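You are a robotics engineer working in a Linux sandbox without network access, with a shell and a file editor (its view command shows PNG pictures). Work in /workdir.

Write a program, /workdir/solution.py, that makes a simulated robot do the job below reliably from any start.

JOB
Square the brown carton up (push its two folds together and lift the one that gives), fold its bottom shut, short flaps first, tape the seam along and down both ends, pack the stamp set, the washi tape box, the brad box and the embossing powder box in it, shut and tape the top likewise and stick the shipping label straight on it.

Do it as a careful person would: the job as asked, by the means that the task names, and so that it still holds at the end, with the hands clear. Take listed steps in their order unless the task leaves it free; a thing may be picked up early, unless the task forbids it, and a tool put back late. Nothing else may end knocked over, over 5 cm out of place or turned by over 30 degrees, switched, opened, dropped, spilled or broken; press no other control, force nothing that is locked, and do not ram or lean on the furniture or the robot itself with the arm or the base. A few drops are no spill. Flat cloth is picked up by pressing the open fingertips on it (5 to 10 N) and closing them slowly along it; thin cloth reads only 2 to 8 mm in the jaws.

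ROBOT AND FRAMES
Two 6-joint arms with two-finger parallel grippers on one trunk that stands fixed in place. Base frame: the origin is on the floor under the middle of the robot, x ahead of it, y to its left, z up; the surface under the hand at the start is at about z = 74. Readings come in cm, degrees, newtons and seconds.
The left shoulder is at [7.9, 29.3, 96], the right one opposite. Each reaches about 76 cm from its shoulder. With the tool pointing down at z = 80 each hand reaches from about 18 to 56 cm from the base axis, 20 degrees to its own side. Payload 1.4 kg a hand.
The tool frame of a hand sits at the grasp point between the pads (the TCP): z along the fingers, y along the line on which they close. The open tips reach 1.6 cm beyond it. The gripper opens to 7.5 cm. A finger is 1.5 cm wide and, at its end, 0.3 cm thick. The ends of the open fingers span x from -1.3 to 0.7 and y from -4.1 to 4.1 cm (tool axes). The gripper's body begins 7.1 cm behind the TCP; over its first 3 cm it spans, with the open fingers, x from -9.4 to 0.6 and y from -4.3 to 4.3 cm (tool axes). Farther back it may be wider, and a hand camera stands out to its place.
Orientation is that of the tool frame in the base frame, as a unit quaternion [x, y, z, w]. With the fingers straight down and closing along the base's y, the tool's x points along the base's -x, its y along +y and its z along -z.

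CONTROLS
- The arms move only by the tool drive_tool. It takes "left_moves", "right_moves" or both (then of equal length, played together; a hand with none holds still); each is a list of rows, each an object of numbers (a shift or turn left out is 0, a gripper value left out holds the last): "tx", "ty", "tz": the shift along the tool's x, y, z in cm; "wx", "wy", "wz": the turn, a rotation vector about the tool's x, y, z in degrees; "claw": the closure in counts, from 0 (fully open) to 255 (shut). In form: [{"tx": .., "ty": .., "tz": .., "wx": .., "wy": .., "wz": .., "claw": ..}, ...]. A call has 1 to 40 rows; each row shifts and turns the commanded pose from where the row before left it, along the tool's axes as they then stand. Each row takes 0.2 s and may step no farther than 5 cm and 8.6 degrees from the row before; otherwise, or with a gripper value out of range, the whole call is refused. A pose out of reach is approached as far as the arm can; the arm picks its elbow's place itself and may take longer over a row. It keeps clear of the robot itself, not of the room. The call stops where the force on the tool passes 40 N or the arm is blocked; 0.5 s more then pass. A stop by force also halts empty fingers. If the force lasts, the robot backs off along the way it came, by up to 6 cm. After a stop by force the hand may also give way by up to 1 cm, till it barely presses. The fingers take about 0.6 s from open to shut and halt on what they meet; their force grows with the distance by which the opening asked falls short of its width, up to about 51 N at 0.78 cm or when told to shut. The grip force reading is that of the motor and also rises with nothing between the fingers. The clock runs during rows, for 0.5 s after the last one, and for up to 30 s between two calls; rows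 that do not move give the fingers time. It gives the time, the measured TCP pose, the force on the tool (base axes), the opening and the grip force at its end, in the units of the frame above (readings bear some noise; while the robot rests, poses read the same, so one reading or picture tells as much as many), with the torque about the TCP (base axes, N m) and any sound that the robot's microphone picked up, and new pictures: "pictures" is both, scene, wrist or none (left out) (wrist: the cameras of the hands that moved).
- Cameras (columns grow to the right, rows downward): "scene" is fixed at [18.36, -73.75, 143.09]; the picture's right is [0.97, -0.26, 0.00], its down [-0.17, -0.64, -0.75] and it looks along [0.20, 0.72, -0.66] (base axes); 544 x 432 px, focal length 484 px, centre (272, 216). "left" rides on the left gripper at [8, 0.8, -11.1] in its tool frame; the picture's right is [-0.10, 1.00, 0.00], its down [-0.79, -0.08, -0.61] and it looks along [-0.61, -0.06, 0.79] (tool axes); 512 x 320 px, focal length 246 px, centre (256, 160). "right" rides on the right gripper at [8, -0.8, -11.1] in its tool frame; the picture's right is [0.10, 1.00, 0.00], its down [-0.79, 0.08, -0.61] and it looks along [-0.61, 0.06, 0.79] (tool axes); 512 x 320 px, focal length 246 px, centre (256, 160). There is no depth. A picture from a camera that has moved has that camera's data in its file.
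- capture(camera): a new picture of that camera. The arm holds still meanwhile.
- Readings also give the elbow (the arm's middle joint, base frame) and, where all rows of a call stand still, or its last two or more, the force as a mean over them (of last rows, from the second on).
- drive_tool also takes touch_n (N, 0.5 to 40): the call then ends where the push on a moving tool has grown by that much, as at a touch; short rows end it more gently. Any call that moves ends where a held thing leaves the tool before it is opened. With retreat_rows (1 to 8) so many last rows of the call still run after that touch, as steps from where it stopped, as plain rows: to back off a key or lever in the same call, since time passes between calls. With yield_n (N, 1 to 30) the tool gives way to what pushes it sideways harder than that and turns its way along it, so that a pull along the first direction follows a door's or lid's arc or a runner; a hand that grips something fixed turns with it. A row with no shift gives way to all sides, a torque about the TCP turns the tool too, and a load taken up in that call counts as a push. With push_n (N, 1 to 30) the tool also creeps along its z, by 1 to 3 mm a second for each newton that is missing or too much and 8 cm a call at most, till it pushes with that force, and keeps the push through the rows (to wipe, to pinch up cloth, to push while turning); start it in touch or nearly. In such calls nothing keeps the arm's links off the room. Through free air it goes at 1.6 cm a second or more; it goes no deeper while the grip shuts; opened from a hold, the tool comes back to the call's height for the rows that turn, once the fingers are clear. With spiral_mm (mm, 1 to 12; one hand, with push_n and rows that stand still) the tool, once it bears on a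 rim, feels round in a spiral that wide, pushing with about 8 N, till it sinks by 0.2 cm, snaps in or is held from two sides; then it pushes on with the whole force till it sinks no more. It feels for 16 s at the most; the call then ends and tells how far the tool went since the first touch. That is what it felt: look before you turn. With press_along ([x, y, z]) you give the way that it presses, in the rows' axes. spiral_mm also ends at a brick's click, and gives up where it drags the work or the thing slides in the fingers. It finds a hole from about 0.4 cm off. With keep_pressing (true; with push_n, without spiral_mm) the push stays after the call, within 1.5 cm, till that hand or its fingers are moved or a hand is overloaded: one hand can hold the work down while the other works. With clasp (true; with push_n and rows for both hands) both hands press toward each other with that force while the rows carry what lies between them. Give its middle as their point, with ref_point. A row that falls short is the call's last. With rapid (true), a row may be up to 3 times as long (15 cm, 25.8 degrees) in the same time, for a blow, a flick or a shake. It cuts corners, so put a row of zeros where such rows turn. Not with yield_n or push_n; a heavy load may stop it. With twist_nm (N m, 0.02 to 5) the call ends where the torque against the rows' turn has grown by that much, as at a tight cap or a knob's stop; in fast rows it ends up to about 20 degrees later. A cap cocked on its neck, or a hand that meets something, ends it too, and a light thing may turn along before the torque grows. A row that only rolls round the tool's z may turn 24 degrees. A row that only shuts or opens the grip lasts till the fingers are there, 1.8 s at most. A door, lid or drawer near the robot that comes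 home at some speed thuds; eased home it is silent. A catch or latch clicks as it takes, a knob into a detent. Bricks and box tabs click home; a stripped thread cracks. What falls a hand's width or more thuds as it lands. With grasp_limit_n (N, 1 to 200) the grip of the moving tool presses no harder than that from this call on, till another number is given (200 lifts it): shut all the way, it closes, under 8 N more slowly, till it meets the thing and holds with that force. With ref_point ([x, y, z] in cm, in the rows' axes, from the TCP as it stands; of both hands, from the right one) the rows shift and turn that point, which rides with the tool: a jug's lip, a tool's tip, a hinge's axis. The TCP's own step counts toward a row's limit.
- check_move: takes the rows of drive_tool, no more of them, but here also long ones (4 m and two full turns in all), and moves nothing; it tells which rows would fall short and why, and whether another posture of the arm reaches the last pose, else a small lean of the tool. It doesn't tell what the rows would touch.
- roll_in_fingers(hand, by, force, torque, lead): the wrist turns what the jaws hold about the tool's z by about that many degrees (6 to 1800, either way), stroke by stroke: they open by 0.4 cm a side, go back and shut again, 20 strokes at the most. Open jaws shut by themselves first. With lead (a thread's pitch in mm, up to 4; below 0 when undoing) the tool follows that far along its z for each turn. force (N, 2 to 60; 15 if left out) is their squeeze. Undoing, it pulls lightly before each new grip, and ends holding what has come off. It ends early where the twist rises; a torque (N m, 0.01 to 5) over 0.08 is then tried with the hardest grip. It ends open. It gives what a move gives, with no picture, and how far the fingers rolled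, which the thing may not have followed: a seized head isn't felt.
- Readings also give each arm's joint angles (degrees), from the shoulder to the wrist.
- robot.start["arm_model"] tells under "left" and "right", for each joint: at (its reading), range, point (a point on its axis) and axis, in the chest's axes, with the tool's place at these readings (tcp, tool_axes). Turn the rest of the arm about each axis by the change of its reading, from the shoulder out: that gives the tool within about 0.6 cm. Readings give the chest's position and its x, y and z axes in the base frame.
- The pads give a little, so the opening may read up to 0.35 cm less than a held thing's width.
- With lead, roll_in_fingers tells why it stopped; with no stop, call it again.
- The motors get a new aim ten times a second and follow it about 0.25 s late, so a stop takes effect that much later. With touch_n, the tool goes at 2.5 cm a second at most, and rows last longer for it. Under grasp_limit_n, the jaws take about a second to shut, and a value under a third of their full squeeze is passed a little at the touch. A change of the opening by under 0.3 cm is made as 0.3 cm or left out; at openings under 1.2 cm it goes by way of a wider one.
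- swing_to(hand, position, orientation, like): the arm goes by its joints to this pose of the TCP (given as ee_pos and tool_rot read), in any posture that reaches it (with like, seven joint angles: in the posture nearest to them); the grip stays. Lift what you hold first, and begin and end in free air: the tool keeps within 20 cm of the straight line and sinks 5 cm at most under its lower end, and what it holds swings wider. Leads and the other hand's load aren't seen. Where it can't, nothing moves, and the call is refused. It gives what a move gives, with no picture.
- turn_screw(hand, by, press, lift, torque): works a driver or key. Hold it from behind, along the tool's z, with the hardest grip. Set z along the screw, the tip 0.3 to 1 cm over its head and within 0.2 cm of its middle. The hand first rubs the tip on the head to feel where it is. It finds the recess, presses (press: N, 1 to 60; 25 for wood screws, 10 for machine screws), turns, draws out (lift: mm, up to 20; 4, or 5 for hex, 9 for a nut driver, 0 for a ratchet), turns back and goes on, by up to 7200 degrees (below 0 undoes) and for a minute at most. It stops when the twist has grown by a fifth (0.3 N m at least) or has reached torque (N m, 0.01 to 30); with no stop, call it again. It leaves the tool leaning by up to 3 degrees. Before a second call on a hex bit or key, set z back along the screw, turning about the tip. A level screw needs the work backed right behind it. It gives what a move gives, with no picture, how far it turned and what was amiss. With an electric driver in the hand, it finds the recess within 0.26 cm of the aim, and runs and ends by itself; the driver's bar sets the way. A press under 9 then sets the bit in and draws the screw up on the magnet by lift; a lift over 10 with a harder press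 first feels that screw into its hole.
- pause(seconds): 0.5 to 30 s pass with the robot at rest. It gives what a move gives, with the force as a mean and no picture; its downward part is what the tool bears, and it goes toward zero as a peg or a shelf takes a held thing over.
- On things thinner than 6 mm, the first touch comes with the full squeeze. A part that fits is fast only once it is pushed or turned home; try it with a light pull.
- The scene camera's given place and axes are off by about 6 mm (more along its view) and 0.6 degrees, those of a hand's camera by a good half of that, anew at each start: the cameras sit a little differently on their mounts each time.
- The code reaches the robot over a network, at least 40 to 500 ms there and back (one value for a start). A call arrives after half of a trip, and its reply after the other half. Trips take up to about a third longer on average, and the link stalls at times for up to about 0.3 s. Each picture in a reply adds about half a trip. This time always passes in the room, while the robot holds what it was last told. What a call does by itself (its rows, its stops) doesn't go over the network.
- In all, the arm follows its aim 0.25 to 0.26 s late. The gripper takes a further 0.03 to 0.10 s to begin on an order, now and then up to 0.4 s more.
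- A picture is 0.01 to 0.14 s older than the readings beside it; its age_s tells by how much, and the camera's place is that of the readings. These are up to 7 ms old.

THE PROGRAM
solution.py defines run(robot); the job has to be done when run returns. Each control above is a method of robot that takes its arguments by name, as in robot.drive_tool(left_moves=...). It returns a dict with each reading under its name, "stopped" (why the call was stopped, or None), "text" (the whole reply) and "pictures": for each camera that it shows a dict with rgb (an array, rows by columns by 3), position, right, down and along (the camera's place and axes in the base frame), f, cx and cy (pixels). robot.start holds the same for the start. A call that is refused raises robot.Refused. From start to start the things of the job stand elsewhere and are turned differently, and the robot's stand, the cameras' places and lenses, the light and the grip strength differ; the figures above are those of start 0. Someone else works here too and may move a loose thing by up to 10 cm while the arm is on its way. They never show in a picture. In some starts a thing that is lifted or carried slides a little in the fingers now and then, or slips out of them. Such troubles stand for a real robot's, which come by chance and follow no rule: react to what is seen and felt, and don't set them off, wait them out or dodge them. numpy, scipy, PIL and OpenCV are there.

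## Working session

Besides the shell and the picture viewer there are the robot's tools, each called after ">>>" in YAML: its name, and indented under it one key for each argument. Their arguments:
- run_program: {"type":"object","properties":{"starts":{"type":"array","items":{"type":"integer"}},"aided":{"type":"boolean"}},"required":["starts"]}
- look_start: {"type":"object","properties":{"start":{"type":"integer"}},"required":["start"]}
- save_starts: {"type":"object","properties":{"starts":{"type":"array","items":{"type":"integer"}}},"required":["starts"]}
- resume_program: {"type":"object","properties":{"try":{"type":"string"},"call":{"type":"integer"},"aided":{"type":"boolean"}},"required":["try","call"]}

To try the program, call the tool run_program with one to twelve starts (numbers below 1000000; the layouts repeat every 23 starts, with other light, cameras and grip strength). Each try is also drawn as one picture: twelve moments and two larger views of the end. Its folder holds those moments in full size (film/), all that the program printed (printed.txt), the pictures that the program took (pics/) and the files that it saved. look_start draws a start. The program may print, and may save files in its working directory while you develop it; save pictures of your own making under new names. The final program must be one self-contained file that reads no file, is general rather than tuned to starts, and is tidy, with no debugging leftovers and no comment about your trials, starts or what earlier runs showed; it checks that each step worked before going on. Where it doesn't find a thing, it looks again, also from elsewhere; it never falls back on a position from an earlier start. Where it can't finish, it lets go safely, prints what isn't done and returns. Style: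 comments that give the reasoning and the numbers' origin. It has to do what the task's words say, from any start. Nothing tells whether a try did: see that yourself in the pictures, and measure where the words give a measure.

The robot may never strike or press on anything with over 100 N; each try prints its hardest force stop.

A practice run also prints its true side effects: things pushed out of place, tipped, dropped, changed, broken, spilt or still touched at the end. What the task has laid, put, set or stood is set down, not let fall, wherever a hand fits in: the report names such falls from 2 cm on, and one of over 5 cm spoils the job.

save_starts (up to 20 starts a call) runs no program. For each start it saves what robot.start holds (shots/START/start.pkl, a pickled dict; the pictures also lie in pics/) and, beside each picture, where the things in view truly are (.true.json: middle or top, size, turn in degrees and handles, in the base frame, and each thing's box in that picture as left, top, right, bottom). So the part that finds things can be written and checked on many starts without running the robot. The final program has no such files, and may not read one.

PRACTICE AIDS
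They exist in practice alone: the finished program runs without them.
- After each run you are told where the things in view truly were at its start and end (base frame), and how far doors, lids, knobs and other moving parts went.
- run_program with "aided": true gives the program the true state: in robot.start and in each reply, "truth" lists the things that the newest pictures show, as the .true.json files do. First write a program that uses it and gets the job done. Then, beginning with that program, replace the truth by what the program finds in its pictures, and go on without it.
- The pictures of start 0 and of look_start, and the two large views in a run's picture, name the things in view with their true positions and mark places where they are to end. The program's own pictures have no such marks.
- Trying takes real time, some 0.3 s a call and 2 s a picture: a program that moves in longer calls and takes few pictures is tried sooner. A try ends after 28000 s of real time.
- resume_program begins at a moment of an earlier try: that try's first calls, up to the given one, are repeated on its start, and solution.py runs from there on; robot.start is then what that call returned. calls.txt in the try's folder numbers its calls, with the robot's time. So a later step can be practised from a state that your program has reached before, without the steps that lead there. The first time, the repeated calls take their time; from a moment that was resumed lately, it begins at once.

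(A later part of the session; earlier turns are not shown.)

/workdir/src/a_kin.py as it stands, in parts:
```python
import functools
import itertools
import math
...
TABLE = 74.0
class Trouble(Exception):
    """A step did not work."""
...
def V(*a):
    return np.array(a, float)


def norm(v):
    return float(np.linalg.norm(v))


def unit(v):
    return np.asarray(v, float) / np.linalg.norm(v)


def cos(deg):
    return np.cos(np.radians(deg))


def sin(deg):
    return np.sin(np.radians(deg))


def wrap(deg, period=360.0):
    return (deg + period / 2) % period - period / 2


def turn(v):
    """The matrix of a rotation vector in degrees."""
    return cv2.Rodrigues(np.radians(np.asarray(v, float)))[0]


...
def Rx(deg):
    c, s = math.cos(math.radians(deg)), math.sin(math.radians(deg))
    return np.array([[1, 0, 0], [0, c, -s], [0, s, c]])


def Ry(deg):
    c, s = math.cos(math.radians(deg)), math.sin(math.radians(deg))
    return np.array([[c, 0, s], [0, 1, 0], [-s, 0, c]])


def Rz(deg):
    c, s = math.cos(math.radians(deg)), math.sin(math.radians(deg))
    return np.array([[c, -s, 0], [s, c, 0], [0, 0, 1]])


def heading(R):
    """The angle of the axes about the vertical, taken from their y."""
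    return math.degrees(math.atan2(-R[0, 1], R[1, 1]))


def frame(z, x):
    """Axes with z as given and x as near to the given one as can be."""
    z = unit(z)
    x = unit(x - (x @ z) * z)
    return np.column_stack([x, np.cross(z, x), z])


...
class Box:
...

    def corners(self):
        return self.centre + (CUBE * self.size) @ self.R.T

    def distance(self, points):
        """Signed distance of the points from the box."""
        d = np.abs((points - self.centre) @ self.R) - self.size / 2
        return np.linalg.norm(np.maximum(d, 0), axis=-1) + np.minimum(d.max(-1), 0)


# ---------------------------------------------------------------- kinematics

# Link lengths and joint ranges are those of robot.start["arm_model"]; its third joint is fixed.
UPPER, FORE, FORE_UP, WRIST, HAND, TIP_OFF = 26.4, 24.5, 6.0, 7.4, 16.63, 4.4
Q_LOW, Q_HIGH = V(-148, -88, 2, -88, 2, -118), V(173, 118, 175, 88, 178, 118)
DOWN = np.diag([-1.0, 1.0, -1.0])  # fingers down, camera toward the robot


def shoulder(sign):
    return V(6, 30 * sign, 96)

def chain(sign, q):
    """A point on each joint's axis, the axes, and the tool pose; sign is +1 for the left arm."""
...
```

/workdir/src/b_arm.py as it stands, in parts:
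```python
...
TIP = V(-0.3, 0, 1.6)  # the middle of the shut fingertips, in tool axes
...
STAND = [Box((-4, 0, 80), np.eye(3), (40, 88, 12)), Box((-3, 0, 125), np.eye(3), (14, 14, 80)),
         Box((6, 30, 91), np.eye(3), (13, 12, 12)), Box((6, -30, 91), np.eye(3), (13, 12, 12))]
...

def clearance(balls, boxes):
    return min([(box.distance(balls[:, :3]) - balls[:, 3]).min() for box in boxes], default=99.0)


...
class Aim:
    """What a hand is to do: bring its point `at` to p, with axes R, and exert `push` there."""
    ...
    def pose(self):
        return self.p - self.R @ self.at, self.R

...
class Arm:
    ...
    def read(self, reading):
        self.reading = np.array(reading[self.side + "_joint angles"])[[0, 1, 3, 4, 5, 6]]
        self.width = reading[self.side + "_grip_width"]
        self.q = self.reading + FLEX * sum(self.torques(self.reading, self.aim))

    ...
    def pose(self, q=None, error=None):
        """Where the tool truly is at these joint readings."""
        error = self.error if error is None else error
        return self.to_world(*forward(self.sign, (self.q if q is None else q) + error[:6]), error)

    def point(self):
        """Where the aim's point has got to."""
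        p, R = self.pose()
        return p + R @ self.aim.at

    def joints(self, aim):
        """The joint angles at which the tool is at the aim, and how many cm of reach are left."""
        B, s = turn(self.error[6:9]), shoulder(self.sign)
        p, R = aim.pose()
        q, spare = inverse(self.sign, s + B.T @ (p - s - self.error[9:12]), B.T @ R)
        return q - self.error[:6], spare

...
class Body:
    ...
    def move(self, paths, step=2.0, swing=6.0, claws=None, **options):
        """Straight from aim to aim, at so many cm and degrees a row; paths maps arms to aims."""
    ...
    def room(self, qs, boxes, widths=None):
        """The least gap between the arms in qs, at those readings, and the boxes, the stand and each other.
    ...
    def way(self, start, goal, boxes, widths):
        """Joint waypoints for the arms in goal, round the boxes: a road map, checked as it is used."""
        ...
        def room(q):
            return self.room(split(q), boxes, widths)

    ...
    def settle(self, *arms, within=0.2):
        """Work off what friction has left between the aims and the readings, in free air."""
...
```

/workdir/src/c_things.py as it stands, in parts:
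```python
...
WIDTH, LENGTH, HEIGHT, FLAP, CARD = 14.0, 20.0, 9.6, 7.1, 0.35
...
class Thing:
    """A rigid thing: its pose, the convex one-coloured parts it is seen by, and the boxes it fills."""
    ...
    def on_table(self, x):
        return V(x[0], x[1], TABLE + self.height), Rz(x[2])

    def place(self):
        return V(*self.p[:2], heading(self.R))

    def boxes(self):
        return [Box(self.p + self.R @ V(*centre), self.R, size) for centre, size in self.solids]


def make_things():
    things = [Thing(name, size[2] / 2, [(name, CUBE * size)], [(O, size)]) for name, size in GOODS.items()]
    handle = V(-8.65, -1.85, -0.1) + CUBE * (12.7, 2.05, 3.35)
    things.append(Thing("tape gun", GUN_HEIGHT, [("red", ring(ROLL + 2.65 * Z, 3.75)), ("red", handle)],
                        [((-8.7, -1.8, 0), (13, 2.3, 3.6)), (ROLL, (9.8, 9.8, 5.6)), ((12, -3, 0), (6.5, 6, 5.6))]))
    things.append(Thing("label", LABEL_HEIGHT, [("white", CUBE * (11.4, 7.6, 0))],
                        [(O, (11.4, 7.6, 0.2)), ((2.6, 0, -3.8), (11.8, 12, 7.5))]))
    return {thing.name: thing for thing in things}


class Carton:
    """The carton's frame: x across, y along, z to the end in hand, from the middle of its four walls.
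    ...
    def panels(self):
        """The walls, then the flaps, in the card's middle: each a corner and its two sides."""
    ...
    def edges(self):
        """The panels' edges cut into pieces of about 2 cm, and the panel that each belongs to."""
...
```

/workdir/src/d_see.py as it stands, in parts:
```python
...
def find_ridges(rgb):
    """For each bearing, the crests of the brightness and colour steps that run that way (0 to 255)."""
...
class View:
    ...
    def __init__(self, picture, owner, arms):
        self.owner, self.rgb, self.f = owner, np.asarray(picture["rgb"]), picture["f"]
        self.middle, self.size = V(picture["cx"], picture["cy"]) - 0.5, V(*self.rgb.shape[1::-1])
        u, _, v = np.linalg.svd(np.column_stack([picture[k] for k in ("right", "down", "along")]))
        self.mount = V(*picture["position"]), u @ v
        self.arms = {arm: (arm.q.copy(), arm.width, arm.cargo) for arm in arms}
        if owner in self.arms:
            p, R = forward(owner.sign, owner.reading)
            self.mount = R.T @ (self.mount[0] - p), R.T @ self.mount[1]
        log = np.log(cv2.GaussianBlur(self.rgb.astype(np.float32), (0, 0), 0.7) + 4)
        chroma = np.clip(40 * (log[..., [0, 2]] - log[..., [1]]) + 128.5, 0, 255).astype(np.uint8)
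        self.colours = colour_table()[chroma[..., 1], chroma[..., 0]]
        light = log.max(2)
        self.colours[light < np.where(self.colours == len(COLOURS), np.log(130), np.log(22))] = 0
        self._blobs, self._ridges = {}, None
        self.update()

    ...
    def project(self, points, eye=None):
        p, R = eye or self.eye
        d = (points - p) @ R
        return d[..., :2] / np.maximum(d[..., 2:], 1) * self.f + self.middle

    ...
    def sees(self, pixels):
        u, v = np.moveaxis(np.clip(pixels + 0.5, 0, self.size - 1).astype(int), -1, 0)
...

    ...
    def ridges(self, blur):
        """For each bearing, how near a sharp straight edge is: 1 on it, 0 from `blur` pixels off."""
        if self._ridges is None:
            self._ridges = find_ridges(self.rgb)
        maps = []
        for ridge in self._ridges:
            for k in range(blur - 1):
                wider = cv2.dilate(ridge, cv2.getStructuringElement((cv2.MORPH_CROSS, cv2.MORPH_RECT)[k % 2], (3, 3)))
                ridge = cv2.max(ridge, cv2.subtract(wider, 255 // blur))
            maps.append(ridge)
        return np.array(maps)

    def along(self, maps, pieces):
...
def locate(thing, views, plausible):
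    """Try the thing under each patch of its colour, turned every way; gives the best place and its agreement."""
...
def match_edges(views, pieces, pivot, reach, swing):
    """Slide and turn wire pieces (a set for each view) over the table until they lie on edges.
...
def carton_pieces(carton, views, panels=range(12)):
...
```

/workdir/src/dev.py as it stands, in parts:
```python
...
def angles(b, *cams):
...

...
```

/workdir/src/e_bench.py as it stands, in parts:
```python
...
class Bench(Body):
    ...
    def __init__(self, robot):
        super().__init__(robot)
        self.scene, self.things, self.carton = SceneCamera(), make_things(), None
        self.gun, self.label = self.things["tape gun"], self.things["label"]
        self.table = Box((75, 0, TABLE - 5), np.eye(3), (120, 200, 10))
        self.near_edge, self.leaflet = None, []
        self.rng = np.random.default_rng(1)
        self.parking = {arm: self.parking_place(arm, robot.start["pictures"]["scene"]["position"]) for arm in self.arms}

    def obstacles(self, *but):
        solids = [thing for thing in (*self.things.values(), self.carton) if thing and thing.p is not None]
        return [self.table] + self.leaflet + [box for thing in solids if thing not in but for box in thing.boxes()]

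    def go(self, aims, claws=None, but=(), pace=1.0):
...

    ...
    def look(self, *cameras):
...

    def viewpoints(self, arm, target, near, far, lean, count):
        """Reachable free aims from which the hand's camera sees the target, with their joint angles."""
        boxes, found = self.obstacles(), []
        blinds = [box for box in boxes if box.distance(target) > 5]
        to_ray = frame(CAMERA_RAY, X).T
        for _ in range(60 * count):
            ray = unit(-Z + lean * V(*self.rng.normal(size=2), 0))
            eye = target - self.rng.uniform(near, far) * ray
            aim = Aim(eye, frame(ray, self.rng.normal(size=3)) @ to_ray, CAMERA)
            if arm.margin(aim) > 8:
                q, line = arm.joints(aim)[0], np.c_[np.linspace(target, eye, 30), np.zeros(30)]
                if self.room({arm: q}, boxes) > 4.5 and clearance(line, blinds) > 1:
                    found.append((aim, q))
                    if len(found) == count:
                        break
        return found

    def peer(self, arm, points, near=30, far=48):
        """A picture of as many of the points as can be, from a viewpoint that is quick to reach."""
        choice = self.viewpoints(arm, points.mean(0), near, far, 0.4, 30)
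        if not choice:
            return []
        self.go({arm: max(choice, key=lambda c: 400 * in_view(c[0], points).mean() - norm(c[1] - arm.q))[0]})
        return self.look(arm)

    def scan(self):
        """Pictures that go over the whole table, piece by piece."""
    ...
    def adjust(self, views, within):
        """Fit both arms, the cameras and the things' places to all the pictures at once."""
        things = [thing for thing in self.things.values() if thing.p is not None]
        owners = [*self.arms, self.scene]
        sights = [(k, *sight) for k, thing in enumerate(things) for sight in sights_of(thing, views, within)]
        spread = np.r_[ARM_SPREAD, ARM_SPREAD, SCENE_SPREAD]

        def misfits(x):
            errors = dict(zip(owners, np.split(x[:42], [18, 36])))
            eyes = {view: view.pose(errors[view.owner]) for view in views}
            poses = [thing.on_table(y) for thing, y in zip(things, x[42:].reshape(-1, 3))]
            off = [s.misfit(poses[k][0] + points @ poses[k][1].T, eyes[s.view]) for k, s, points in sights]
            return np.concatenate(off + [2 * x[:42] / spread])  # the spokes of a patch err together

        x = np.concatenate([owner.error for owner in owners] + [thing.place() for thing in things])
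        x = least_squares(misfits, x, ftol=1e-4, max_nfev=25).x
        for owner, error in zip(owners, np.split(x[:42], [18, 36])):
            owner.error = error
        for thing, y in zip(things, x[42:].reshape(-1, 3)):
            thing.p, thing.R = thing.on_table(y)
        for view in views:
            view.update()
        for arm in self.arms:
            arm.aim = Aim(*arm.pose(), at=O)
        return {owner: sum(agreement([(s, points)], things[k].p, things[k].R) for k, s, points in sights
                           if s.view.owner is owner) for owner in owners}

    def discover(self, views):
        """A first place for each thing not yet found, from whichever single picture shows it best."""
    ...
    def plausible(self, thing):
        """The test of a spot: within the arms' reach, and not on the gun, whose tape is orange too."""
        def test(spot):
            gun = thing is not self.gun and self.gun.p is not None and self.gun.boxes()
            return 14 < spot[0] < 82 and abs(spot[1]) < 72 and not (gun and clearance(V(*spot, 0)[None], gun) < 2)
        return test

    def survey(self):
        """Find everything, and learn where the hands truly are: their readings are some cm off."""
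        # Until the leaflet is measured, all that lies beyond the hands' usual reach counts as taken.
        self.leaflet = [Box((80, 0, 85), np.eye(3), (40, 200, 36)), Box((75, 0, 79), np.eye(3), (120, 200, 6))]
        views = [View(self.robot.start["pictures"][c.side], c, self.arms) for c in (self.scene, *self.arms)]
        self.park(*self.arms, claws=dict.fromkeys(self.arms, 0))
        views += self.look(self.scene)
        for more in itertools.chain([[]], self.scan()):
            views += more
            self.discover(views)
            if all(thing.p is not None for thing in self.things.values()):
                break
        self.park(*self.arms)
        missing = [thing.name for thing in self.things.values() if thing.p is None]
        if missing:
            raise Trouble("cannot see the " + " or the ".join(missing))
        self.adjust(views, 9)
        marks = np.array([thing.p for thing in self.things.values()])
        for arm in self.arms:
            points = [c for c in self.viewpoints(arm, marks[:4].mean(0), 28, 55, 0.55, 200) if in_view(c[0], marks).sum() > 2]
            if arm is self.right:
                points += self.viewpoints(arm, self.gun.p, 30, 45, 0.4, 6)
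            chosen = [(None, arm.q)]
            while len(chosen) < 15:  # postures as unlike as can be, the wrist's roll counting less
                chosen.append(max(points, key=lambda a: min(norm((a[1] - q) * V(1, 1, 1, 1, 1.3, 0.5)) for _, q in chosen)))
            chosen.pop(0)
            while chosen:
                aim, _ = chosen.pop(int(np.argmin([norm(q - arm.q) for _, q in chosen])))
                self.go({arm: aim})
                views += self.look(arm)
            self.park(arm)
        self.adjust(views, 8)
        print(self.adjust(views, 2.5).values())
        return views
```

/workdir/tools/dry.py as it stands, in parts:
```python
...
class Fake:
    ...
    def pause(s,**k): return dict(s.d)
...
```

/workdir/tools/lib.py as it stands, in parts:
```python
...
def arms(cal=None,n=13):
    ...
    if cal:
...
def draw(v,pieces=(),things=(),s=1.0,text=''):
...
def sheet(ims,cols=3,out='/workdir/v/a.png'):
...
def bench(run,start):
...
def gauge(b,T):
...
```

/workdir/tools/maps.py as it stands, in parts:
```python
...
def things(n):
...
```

```bash
cd /workdir
python - <<'E'
s=open('src/c_things.py').read()
s=s.replace('''    def boxes(self):
        return [Box(a + (u + v) / 2''','''    def corners(self):
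        a, u, v = self.panels().transpose(1, 0, 2)
        return np.vstack([a, a + u, a + v, a + u + v])

    def moved(self, spot, R):
        """A copy with other axes that rests on the table at the spot."""
        other = Carton(V(*spot[:2], 0), R, self.shear)
        other.flaps = self.flaps.copy()
        other.p[2] = TABLE + CARD / 2 - other.corners()[:, 2].min()
        return other

    def placed(self, spot, yaw):
        return self.moved(spot, Rz(yaw - heading(self.R)) @ self.R)

    def balls(self):
        return np.insert(self.edges()[0][:, 0], 3, CARD / 2, axis=1)

    def boxes(self):
        return [Box(a + (u + v) / 2''')
s=s.replace('''    return {thing.name: thing for thing in things}''','''    sheet = np.array([(x, y, z) for x, z in ((-9.3, -13.2), (7.6, 13.2)) for y in (-21, 21)])
    things.append(Thing("leaflet", 13.2, [("white", sheet)],
                        [((z * 0.32 + 0.6, 0, z), (18 - z * 0.64, 42, 3.3)) for z in np.arange(-11.5, 13, 3.3)]))
    return {thing.name: thing for thing in things}''')
open('src/c_things.py','w').write(s)

s=open('src/d_see.py').read()
s=s.replace('''        if self._ridges is None:
            self._ridges = find_ridges(self.rgb)
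        maps = []
        for ridge in self._ridges:
''','''        if blur in self._ridges:
            return self._ridges[blur]
        maps = []
        for ridge in find_ridges(self.rgb) if blur == 1 else self.ridges(1):
''').replace("        return np.array(maps)\n","        return self._ridges.setdefault(blur, np.array(maps))\n").replace("self._blobs, self._ridges = {}, None","self._blobs, self._ridges = {}, {}")
s+='''

def match_carton(carton, views, reach, swing):
    """The carton moved to where the pictures show it, its score, and the score per piece in view."""
    for reach, swing in ((reach, swing), (0.9, 3))[:1 + (reach > 2)]:
        shift, angle, score, count = match_edges(views, carton_pieces(carton, views), carton.p, reach, swing)
        carton = carton.moved(carton.p + shift, Rz(angle) @ carton.R)
    return carton, score, score / max(count, 40)


def flap_angle(carton, views, k, angles):
    """The angle at which flap k of the upper end lies best on the pictures' edges."""
    trial, scores = carton.moved(carton.p, carton.R), []
    for trial.flaps[0, k] in angles:
        scores.append(sum(view.along(view.ridges(4), pieces)[0].sum()
                          for view, pieces in zip(views, carton_pieces(trial, views, [4 + k]))))
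    return angles[np.argmax(np.convolve(scores, (1, 2, 1), "same"))]
'''
open('src/d_see.py','w').write(s)

s=open('src/b_arm.py').read()
s=s.replace('''def clearance(balls''','''TIP_BALLS = 28  # the first so many of them are the last 3 cm of the fingers


def clearance(balls''')
open('src/b_arm.py','w').write(s)

s=open('src/e_bench.py').read()
s=s.replace('''        self.near_edge, self.leaflet = None, []
''','''        self.near_edge, self.unseen = None, []
''').replace("[self.table] + self.leaflet +","[self.table] + self.unseen +")
s=s.replace('''        # Until the leaflet is measured, all that lies beyond the hands' usual reach counts as taken.
        self.leaflet = [Box''','''        # Until the things are found, the table's far part and a layer on all of it count as taken.
        self.unseen = [Box''')
s=s.replace("return 14 < spot[0] < 82","return 14 < spot[0] < 95")
s=s.replace('''        things = [thing for thing in self.things.values() if thing.p is not None]
        owners''','''        things = [thing for thing in self.things.values() if thing.name != "leaflet"]
        owners''')
s=s.replace("marks = np.array([thing.p for thing in self.things.values()])","marks = np.array([thing.p for thing in self.things.values()][:-1])")
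s=s.replace("while len(chosen) < 15:","while len(chosen) < 13:")
a=s.index("        self.adjust(views, 8)\n")
s=s[:a]+'''        self.adjust(views, 8)
        if min(self.adjust(views, 2.5)[arm] for arm in self.arms) < 15:
            raise Trouble("the hand cameras do not agree on where the things are")
        self.update(self.things["leaflet"], views)
        self.find_flat_carton(views)
        self.find_near_edge(views)
        self.unseen = []

    def find_flat_carton(self, views):
        """It lies with its bottom flaps toward the robot, somewhere between the arms."""
        flat = Carton(O, Ry(-90), 2).placed((42, -18), 0)

        def best_views():
            return sorted(views, key=lambda view: -view.sees(view.project(flat.balls()[:, :3])).sum())[:5]

        flat = match_carton(flat, best_views(), 22, 45)[0]
        self.carton, _, share = match_carton(flat, best_views(), 2, 6)
        if share < 0.25:
            self.carton = flat
            self.watch_carton(*self.arms)

    def find_near_edge(self, views):
        """The table's edge is the strongest line across, short of all that lies on it."""
        nearest = min(box.corners()[:, 0].min() for box in self.obstacles() if box.size[1] < 50)
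        xs, ys = np.arange(12, nearest - 0.5, 0.2), np.arange(-36, 8, 2.0)
        lines = np.array([[[(x, y, TABLE), (x, y + 2, TABLE)] for y in ys] for x in xs]).reshape(-1, len(ys), 2, 3)
        views = sorted(views, key=lambda view: -view.sees(view.project(lines[:, :, 0])).sum() * (view.eye[0][0] > 18))[:5]
        scores = sum(view.along(view.ridges(4), lines)[0].sum(1) for view in views)
        self.near_edge = xs[np.argmax(scores)] if len(xs) and scores.max() > 12 else nearest

    # ------------------------------------------------------------- looking again

    def update(self, thing, views):
        """Take the thing's place from the pictures, if they show it."""
        test = self.plausible(thing)
        for radius in (4, 16, 200):
            share, x = locate(thing, views, lambda spot: test(spot) and norm((spot - thing.p)[:2]) < radius + 4)
            if share > 0.55 * len(thing.parts):
                thing.p, thing.R = thing.on_table(x)
                return True
        return False

    def watch(self, thing, arm):
        """Look at a thing from near by; if it is not there, look for it all over the table."""
        for views in itertools.chain([self.peer(arm, thing.p[None], 24, 38) + self.look(self.scene)], self.scan()):
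            if self.update(thing, views):
                return
        raise Trouble("cannot find the " + thing.name)

    def watch_carton(self, *arms):
        """Look at the carton with the scene camera and these hands, till its place is sure."""
        for attempt in range(3):
            views = sum((self.peer(arm, self.carton.corners(), 30 + 4 * attempt, 48) for arm in arms), [])
            views += self.look(self.scene)
            near, wide = (match_carton(self.carton, views, *span) for span in ((2, 8), (13, 40)))
            carton, _, share = wide if wide[1] > 1.15 * near[1] else near
            self.note("watch", carton, share)
            if share > 0.24:
                self.carton = carton
                return views
        raise Trouble("cannot make out the carton")

    def check_carton(self):
        """A last look from the hands' places before they touch it: someone may have moved it."""
        views = self.look(self.scene, *self.arms)
        near, wide = (match_carton(self.carton, views, *span) for span in ((0.9, 3), (11, 24)))
        self.note("check", near[0], near[2], wide[1] / near[1])
        if near[2] < 0.1 or wide[1] > 1.35 * near[1]:
            raise Trouble("the carton is not where it was")

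    def note(self, *a):
        pass

    # ------------------------------------------------------------------ planning

    def rate(self, arm, aims, boxes, touched=(), width=0):
        """Above 0 if the aims are in reach and clear of the boxes, up to 4 if amply so.

        Only the fingertips may come near the `touched` boxes.
        """
        margin, gap = min(arm.margin(aim) for aim in aims), 2.0
        if margin < 2:
            return margin - 12
        for aim in aims:
            q = arm.joints(aim)[0]
            balls = arm.balls(q, width)
            gap = min(gap, clearance(balls, boxes) - 0.3, clearance(balls[TIP_BALLS:], touched) * 2,
                      clearance(np.vstack([balls, arm.balls(q, width, False)]), STAND) - 0.6)
            if gap < 0:
                return max(gap, -9)
        return gap + min(margin - 2, 12, 12 * gap) / 6

    def apart(self, aims, widths=None):
        return self.room({arm: arm.joints(aim)[0] for arm, aim in aims.items()}, [], widths)

    def back_off(self, *arms):
        """Stop pressing and draw the fingers out along their length."""
        for arm in arms:
            p, R = arm.pose()
            ways = [Aim(p + back * R[:, 2] + up * Z, R, O) for back, up in ((-6, 4), (-6, 0), (-3, 4), (0, 4), (-3, 0))]
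            with contextlib.suppress(Stopped):
                self.move({arm: max(ways, key=lambda aim: self.rate(arm, [aim], self.obstacles(), (), arm.width))})

    def retry(self, step, *arguments, times=3):
        """Run a step that begins by looking, again if it goes wrong."""
        for left in reversed(range(times)):
            try:
                return step(*arguments)
            except Trouble as trouble:
                if not left:
                    raise
                print("Trying again:", trouble)
                self.recover()

    def recover(self):
        self.back_off(*self.arms)


def best(options, rate, enough=3.6):
    """The first option that rates well enough, else the best one; with its rating."""
    found = (None, -99.0)
    for option in options:
        rating = rate(option)
        if rating > found[1]:
            found = (option, rating)
        if rating >= enough:
            break
    return found
'''
s=s.replace('''    def viewpoints(self, arm, target, near, far, lean, count):''','''    def viewpoints(self, arm, target, near, far, lean, count, toward=-Z):''').replace("ray = unit(-Z + lean * V(*self.rng.normal(size=2), 0))","ray = unit(toward + lean * np.cross(toward, self.rng.normal(size=3)))")
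s=s.replace("def peer(self, arm, points, near=30, far=48):","def peer(self, arm, points, near=30, far=48, toward=-Z):").replace("near, far, 0.4, 30)","near, far, 0.4, 30, toward)")
s=s.replace("blinds = [box for box in boxes if box.distance(target) > 5]","blinds = [box for box in boxes if box.distance(target) > 2 and not (self.carton and norm(self.carton.p - target) < 6)]")
open('src/e_bench.py','w').write(s)
s=open('src/a_kin.py').read()
s=s.replace("import functools\n","import contextlib\nimport functools\n")
open('src/a_kin.py','w').write(s)
E
cat > src/f_carton.py <<'E'


# ------------------------------------------------------------------ the carton

END = LENGTH / 2 + CARD  # from the carton's middle to the outside of a short wall
WORK_YAW = 35  # turned so, the gun and the holding hand both have room at the far end of the seam


def blend(a, b, share):
    """The carton part of the way from one place on the table to another."""
    return a.placed(a.p + share * (b.p - a.p), heading(a.R) + share * wrap(heading(b.R) - heading(a.R)))


class CartonWork(Bench):
    def both(self, aim, *keys):
        return {arm: [aim(arm, *key) for key in keys] for arm in self.arms}

    def begin(self, aim, hover, near, claws=None):
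        """Bring both hands up to the carton, and see that it has stayed put."""
        self.go({arm: aim(arm, *hover) for arm in self.arms}, claws or dict.fromkeys(self.arms, 0))
        self.check_carton()
        self.move(self.both(aim, near))
        self.settle(*self.arms)

    def places(self, yaws, x, y):
        """Spots and yaws for the carton, the nearest to (x, y) and the first yaws first."""
        spots = itertools.product(np.arange(self.near_edge + 12, 53, 2.0), np.arange(-34, 3, 2.5), enumerate(yaws))
        return [((u, v), yaw) for u, v, (k, yaw) in
                sorted(spots, key=lambda s: math.hypot(1.5 * (s[0] - x), s[1] - y) + 1.5 * s[2][0])]

    def free(self, carton):
        return clearance(carton.balls(), self.obstacles(self.carton)[1:] + STAND) - 1

    # ------------------------------------------------------------------ squaring

    def fold_aim(self, arm, carton, way, shear, force=0.0, rise=0.0, lean=0.0, down=0.0, gap=0.0):
        """A fingertip's edge on a fold, with the front wall risen about its right crease.

        The walls only part if the push is level with the creases. So the fingers lean outward, and the
        right ones are opened till the inner tip is 0.84 cm up when the outer one stands on the table.
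        """
        offset, pitch = way
        G = Rz(heading(carton.R))
        e, d = G[:, 0], -G[:, 1]
        foot = V(*carton.p[:2], TABLE + CARD) + (LENGTH - WIDTH * cos(carton.shear)) / 2 * d
        left = foot + LENGTH * (sin(rise) * Z - cos(rise) * d)
        right = foot + WIDTH * (sin(shear - rise) * Z + cos(shear - rise) * d)
        tilt = 30 if arm is self.left else -25
        R = frame(np.tan(np.radians(tilt)) * d + np.tan(np.radians(pitch)) * e - Z, -e)
        at = V(0.4 if pitch else -0.3, -arm.sign * (self.fold_width(arm, pitch) / 2 + 0.3), 1.6)
        push = arm.sign * force * unit(right - left)
        if arm is self.left:
            return Aim(left + offset * e - gap * d, turn(-lean * e) @ R, at, push * (1, 1, not down) - down * Z)
        return Aim(right + offset * e + gap * d, R, at, push - down * Z * (shear < 5))

    def fold_width(self, arm, pitch):
        return 0 if arm is self.left else 1.4 + pitch**2 / 3000

    def plan_squaring(self, flat, goal):
        ways, ratings = {}, []
        for arm in self.arms:
            def rate(way):
                aims = [self.fold_aim(arm, flat, way, 2, gap=0.7), self.fold_aim(arm, flat, way, 2, 15),
                        self.fold_aim(arm, flat, way, 60), self.fold_aim(arm, goal, way, 90),
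                        self.fold_aim(arm, goal, way, 150, rise=39, lean=12)]
                return self.rate(arm, aims, self.obstacles(self.carton)[1:], (), self.fold_width(arm, way[1]))

            ways[arm], rating = best(itertools.product((0, 1.5, -1.5, 3, -3), (0, 10, 20, 30)), rate, 2.6)
            ratings.append(rating)
        return ways, min(ratings)

    def square(self, goal):
        """Push the folds together, lift the right one, and bend the walls past square as they spring back."""
        flat = self.carton
        ways, rating = self.plan_squaring(flat, goal)
        if rating < 0:
            raise Trouble("no room at the carton's folds")

        def aim(arm, carton, *state, up=0):
            aim = self.fold_aim(arm, carton, ways[arm], *state)
            return aim.moved(up * Z, aim.push)

        def pinch(carton, shear, force, rise, lean):
            self.move(self.both(aim, (carton, shear, force, rise, lean)), step=1.2)

        def start(arm, up, down=0):
            return aim(arm, flat, 2, 0, 0, 0, down, 0.7, up=up)

        self.begin(start, (9,), (1,), {arm: self.fold_width(arm, ways[arm][1]) for arm in self.arms})
        self.move(self.both(start, (0, 4)), step=0.5)
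        self.note("touch", *[arm.point() - arm.aim.p for arm in self.arms])
        self.move(self.both(aim, (flat, 2, 5, 0, 0, 4), (flat, 2, 15, 0, 0, 4)), step=0.4)
        self.move(self.both(aim, (flat, 12, 15, 0, 0, 4)), step=0.5)
        self.note("lift", *[arm.point() - arm.aim.p for arm in self.arms])
        if norm(self.left.point() - self.right.point()) < norm(self.left.aim.p - self.right.aim.p) - 2.5:
            raise Trouble("a fingertip slipped off the fold")
        self.move(self.both(aim, *[(flat, shear, force, 0, 0, 3) for shear, force in ((20, 12), (30, 9), (45, 6), (60, 4))],
                            (flat, 72, 2, 0, 0, 1.5)), step=1.2)
        self.note("up", *[arm.point() - arm.aim.p for arm in self.arms])
        self.move(self.both(aim, *[(blend(flat, blend(flat, goal, 1), k / 4), 72 + 4 * k, 2, 2, 3 * k) for k in (1, 2, 3, 4)]), step=1.2)
        self.overbend(aim, goal, 156)

    def overbend(self, aim, place, most):
        """The creases keep about 0.6 of their greatest bend, and more the longer it lasts."""
        self.move(self.both(aim, *[(place, s, 1.5, 2 + 0.6 * (s - 88), 12) for s in np.linspace(100, most, 5)]), step=1.2)
        self.note("over", *[arm.point() - arm.aim.p for arm in self.arms])
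        self.robot.pause(seconds=8)
        self.move(self.both(aim, *[(place, s, 1, max(0, 2 + 0.6 * (s - 100)), 12) for s in np.linspace(most - 12, 100, 4)],
                            (place, 92, 0, 0, 12), (place, 84, 0, 0, 12, 0, 1.2)), step=1.2)
        self.move({arm: arm.aim.moved(place.R @ V(5, arm.sign * 3, 0)) for arm in self.arms})
        self.carton = Carton(O, place.R).moved(place.p + place.R[:, 1] * WIDTH / 2 * cos(place.shear), place.R)

    def measure_shear(self, views):
        fits = []
        for shear in range(72, 104, 3):
            trial = self.carton.moved(self.carton.p, self.carton.R)
            trial.shear = shear
            fits.append(match_carton(trial.moved(trial.p, trial.R), views, 1.8, 3))
        self.carton = max(fits, key=lambda fit: fit[1])[0]
        self.note("shear", self.carton, [round(fit[1]) for fit in fits])

    # ------------------------------------------------------------------ carrying

    def clamp_aim(self, arm, way, p, yaw, tumble, gap=0.0, force=0.0):
        """The flat back of the shut fingers on a short wall; their edges would slip."""
        lean, pitch, up = way
        G = Rz(yaw)
        return Aim(p + G @ Ry(tumble) @ V(0, 0, up) + G @ V(0, arm.sign * (END + gap), 0),
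                   G @ Ry(tumble - pitch) @ Rx(-arm.sign * lean) @ DOWN, V(0, -0.3 * arm.sign, 1.6),
                   -arm.sign * force * G[:, 1])

    @staticmethod
    def carry_path(start, goal, tumble, lift):
        """Middle, yaw and tumble on the way; to tumble, its corners need the middle 15.5 cm up."""
        a, b = heading(start.R), heading(goal.R)
        path = [(start.p, a, 0), (start.p + lift * Z, a, 0)]
        for share in (0.17, 0.5, 0.78) if tumble else (0.25, 0.5, 0.75):
            p = start.p + share * (goal.p - start.p)
            path.append((V(*p[:2], TABLE + 15.5) if tumble else p + lift * Z, a + share * (b - a), share * tumble))
        return path + [(goal.p + lift / 2 * Z, b, tumble), (goal.p - 0.2 * Z, b, tumble)]

    def plan_carry(self, start, goal, tumble):
        path, ways, ratings = self.carry_path(start, goal, tumble, 3 if tumble else 1), {}, []
        pitches = (60, 65, 55, 70, 50, 75, 45, 40) if tumble else (15, 0, 30, -15, 45, 60, -30)
        for arm in self.arms:
            def rate(way):
                aims = [self.clamp_aim(arm, way, *key) for key in (path[0] + (2,), path[3], path[-1] + (2,))]
                aims += [self.clamp_aim(arm, way, *path[-1], 0, 7), aims[0].moved(4 * Z), aims[2].moved(4 * Z)]
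                return self.rate(arm, aims, self.obstacles(self.carton))

            ups = (0,) if tumble else (0, 2.5)
            ways[arm], rating = best([(lean, p, up) for up in ups for p in pitches for lean in (38, 47)], rate, 3)
            ratings.append(rating)
            if rating < 0:
                break
        return ways, min(ratings)

    def carry(self, goal, tumble=0, lift=1.0):
        """Clamp the carton between the hands and set it down as the goal, tumbled about its length."""
        ways, rating = self.plan_carry(self.carton, goal, tumble)
        if rating < 0:
            raise Trouble("no room to take the carton between the hands")
        path = self.carry_path(self.carton, goal, tumble, 3 if tumble else lift)

        def aim(arm, key, gap, force=0, up=0):
            return self.clamp_aim(arm, ways[arm], key[0] + up * Z, *key[1:], gap, force)

        self.begin(aim, (path[0], 4.5, 0, 4), (path[0], 2))
        self.move(self.both(aim, (path[0], 0), (path[0], 0, 7)), step=0.6)
        span = norm(self.left.point() - self.right.point())
        self.note("clamp", span, *[arm.point() - arm.aim.p for arm in self.arms])
        if abs(span - 2 * END) > 2.5:
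            raise Trouble("the hands did not meet the carton's ends")
        self.move(self.both(aim, *[(key, 0, 7) for key in path[1:-1]]), step=1.2, swing=4)
        self.move(self.both(aim, (path[-1], 0, 7), (path[-1], 0), (path[-1], 2.5)), step=0.6)
        self.carton = goal
        self.move(self.both(aim, (path[-1], 4.5, 0, 4)))

    @staticmethod
    def tumbled(carton, spot, yaw):
        return carton.moved(spot, Rz(yaw - heading(carton.R)) @ carton.R @ Ry(90))

    # --------------------------------------------------------------------- flaps

    def short_aim(self, arm, carton, inward, up, lean, out=0.0, down=0.0):
        """A fingertip so far in from a short wall and above the rim; 3 cm off the middle, the hand fits in."""
        G = carton.R
        return Aim(carton.p + G @ V(-2.8, arm.sign * (LENGTH / 2 - inward), HEIGHT / 2 + up),
                   G @ Rx(-arm.sign * lean) @ DOWN, TIP, G @ V(0, arm.sign * out, -down))

    def rate_shorts(self, carton):
        keys = ((-5, 6, 30), (4, 4, 12), (2.4, -4.5, 0))
        return min(self.rate(arm, [self.short_aim(arm, carton, *key) for key in keys], self.obstacles(self.carton))
                   for arm in self.arms)

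    def fold_shorts(self, most, dwell):
        """Bend both short flaps at once, so that the pushes cancel, down to `most` degrees."""
        carton = self.carton

        def aim(arm, *key):
            return self.short_aim(arm, carton, *key)

        def on_flap(angle, force):
            lever = 5.4
            return (lever * sin(angle) - 0.5 * cos(angle), lever * cos(angle) + 0.5 * sin(angle) - 0.4, 0,
                    -force * cos(angle), force * sin(angle))

        if carton.flaps[0, 1::2].min() < 50:
            out = 7 * sin(min(0, carton.flaps[0, 1::2].min()))
            self.begin(aim, (out - 4, 8, 30), (out - 2, 5, 30))
            self.move(self.both(aim, (0, 5, 30), (2, 4.5, 25), (3.5, 2.8, 15), (4, 0.5, 8)), step=1)
        else:
            self.begin(aim, (3, 10, 20), (4, 4, 12))
        self.move(self.both(aim, (4, -1.5, 3, 0, 2), on_flap(most, 4)), step=1)
        self.note("shorts", *[carton.R.T @ (arm.point() - arm.aim.p) for arm in self.arms])
        self.move(self.both(aim, (4, 0.5, 5), (4, -1.5, 3, 0, 2), on_flap(most, 4)), step=1)
        self.robot.pause(seconds=dwell)
        self.move(self.both(aim, (3.5, -1, 3), (4, 4, 15), (2, 10, 30)), step=1.5)
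        carton.flaps[0, 1::2] = 88

    def long_aim(self, arm, carton, way, angle, lever, force=0.0, gap=0.0, aside=0.0):
        """The left fingertips on the far long flap, the right ones on the near one, leaning apart."""
        out, along = way
        G, s = carton.R, arm.sign
        normal, reach = G @ V(s * cos(angle), 0, sin(angle)), G @ V(-s * sin(angle), 0, cos(angle))
        hinge = carton.p + G @ V(s * WIDTH / 2, s * aside, HEIGHT / 2)
        return Aim(hinge + lever * reach + (0.5 + gap) * normal, G @ Ry(s * out) @ Rx(-s * along) @ Rz(-s * 90) @ DOWN,
                   V(0.4, 0, 1.6), -force * (normal + 0.14 * cos(angle) * reach))

    def plan_longs(self, carton):
        keys, ways, ratings = ((0, 9.5, 0, 3), (0, 6, 5), (45, 5.3, 6), (90, 4.8, 7)), {}, []
        for arm in self.arms:
            def rate(way):
                return self.rate(arm, [self.long_aim(arm, carton, way, *key) for key in keys], self.obstacles(self.carton))

            ways[arm], rating = best(itertools.product((20, 14, 27), (40, 32, 48)), rate, 3)
            ratings.append(rating)
        gap = self.apart({arm: self.long_aim(arm, carton, ways[arm], 90, 4.8) for arm in self.arms})
        return ways, min(*ratings, 2 * (gap - 1))

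    def fold_longs(self):
        """Both at once, since one push alone slides the carton. Each tip leads the flaps' mean angle by 10."""
        carton = self.carton
        ways, rating = self.plan_longs(carton)
        if rating < 0:
            raise Trouble("the long flaps are out of reach")

        def aim(arm, *key):
            return self.long_aim(arm, carton, ways[arm], *key)

        def reached(arm):
            x, _, z = carton.R.T @ (arm.point() - carton.p)
            return math.degrees(math.atan2(WIDTH / 2 - arm.sign * x, z - HEIGHT / 2)) + 5

        angle, force = min(carton.flaps[0, ::2].min(), 40), 5.0
        self.begin(aim, (angle, 10, 0, 3.5), (angle, 6.2, 0, 2))
        self.move(self.both(aim, (angle, 6.2), (angle + 6, 6.2, 3.5)), step=0.8)
        angle += 6
        while angle < 82:
            self.move(self.both(aim, (min(90, angle + 10), 5.8 if angle < 35 else 5.3, force)), step=0.7)
            before, angle = angle, np.mean([reached(arm) for arm in self.arms])
            self.note("longs", force, [round(reached(arm)) for arm in self.arms])
            force += 0.7 * (angle < before + 5)
            if force > 10.5:
                raise Trouble("the long flaps jam")
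        self.move(self.both(aim, (90, 4.8, 7)), step=0.7)
        self.note("flat", [round(reached(arm)) for arm in self.arms])
        self.robot.pause(seconds=8)
        self.move(self.both(aim, (90, 4.8, 3), (70, 5, 2), (45, 5, 0, 1), (25, 8, 0, 2, 5)), step=1)
        carton.flaps[0, ::2] = 55
E
cat > /tmp/t.py <<'E'
exec(open('/workdir/tools/lib.py').read())
import re
W={}
for run,st in ((62,13),(63,2),(63,4),(63,17)):
    b,vs,T=bench(run,st); b.discover(vs[:8]); t0=time.time()
    for w in (9,4,2.5): r=b.adjust(vs,w)
    g,a=gauge(b,T); lf=b.things['leaflet']; p0=None if lf.p is None else lf.place()
    b.update(lf,vs); b.find_flat_carton(vs); b.find_near_edge(vs); t=T['brown carton back wall']
    print(st,'leaf',p0,g(lf.p),lf.place()[2],'carton',g(b.carton.p)-(V(*t['centre'])+7*b.carton.R[:,1]),heading(b.carton.R)+a,'edge',g(V(b.near_edge,-15,0))[0]-T['red tape gun']['centre'][0]+37.4,time.time()-t0)
    W[st]=draw(vs[3],carton_pieces(b.carton,[vs[3]])[0],b.things.values(),.75)
sheet(list(W.values()),4)
E
python /tmp/t.py
```

```text
Traceback (most recent call last):
  File "/tmp/t.py", line 7, in <module>
    g,a=gauge(b,T); lf=b.things['leaflet']; p0=None if lf.p is None else lf.place()
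        ~~~~~^^^^^
  File "<string>", line 51, in gauge
  File "sol", line 496, in place
TypeError: 'NoneType' object is not subscriptable
```

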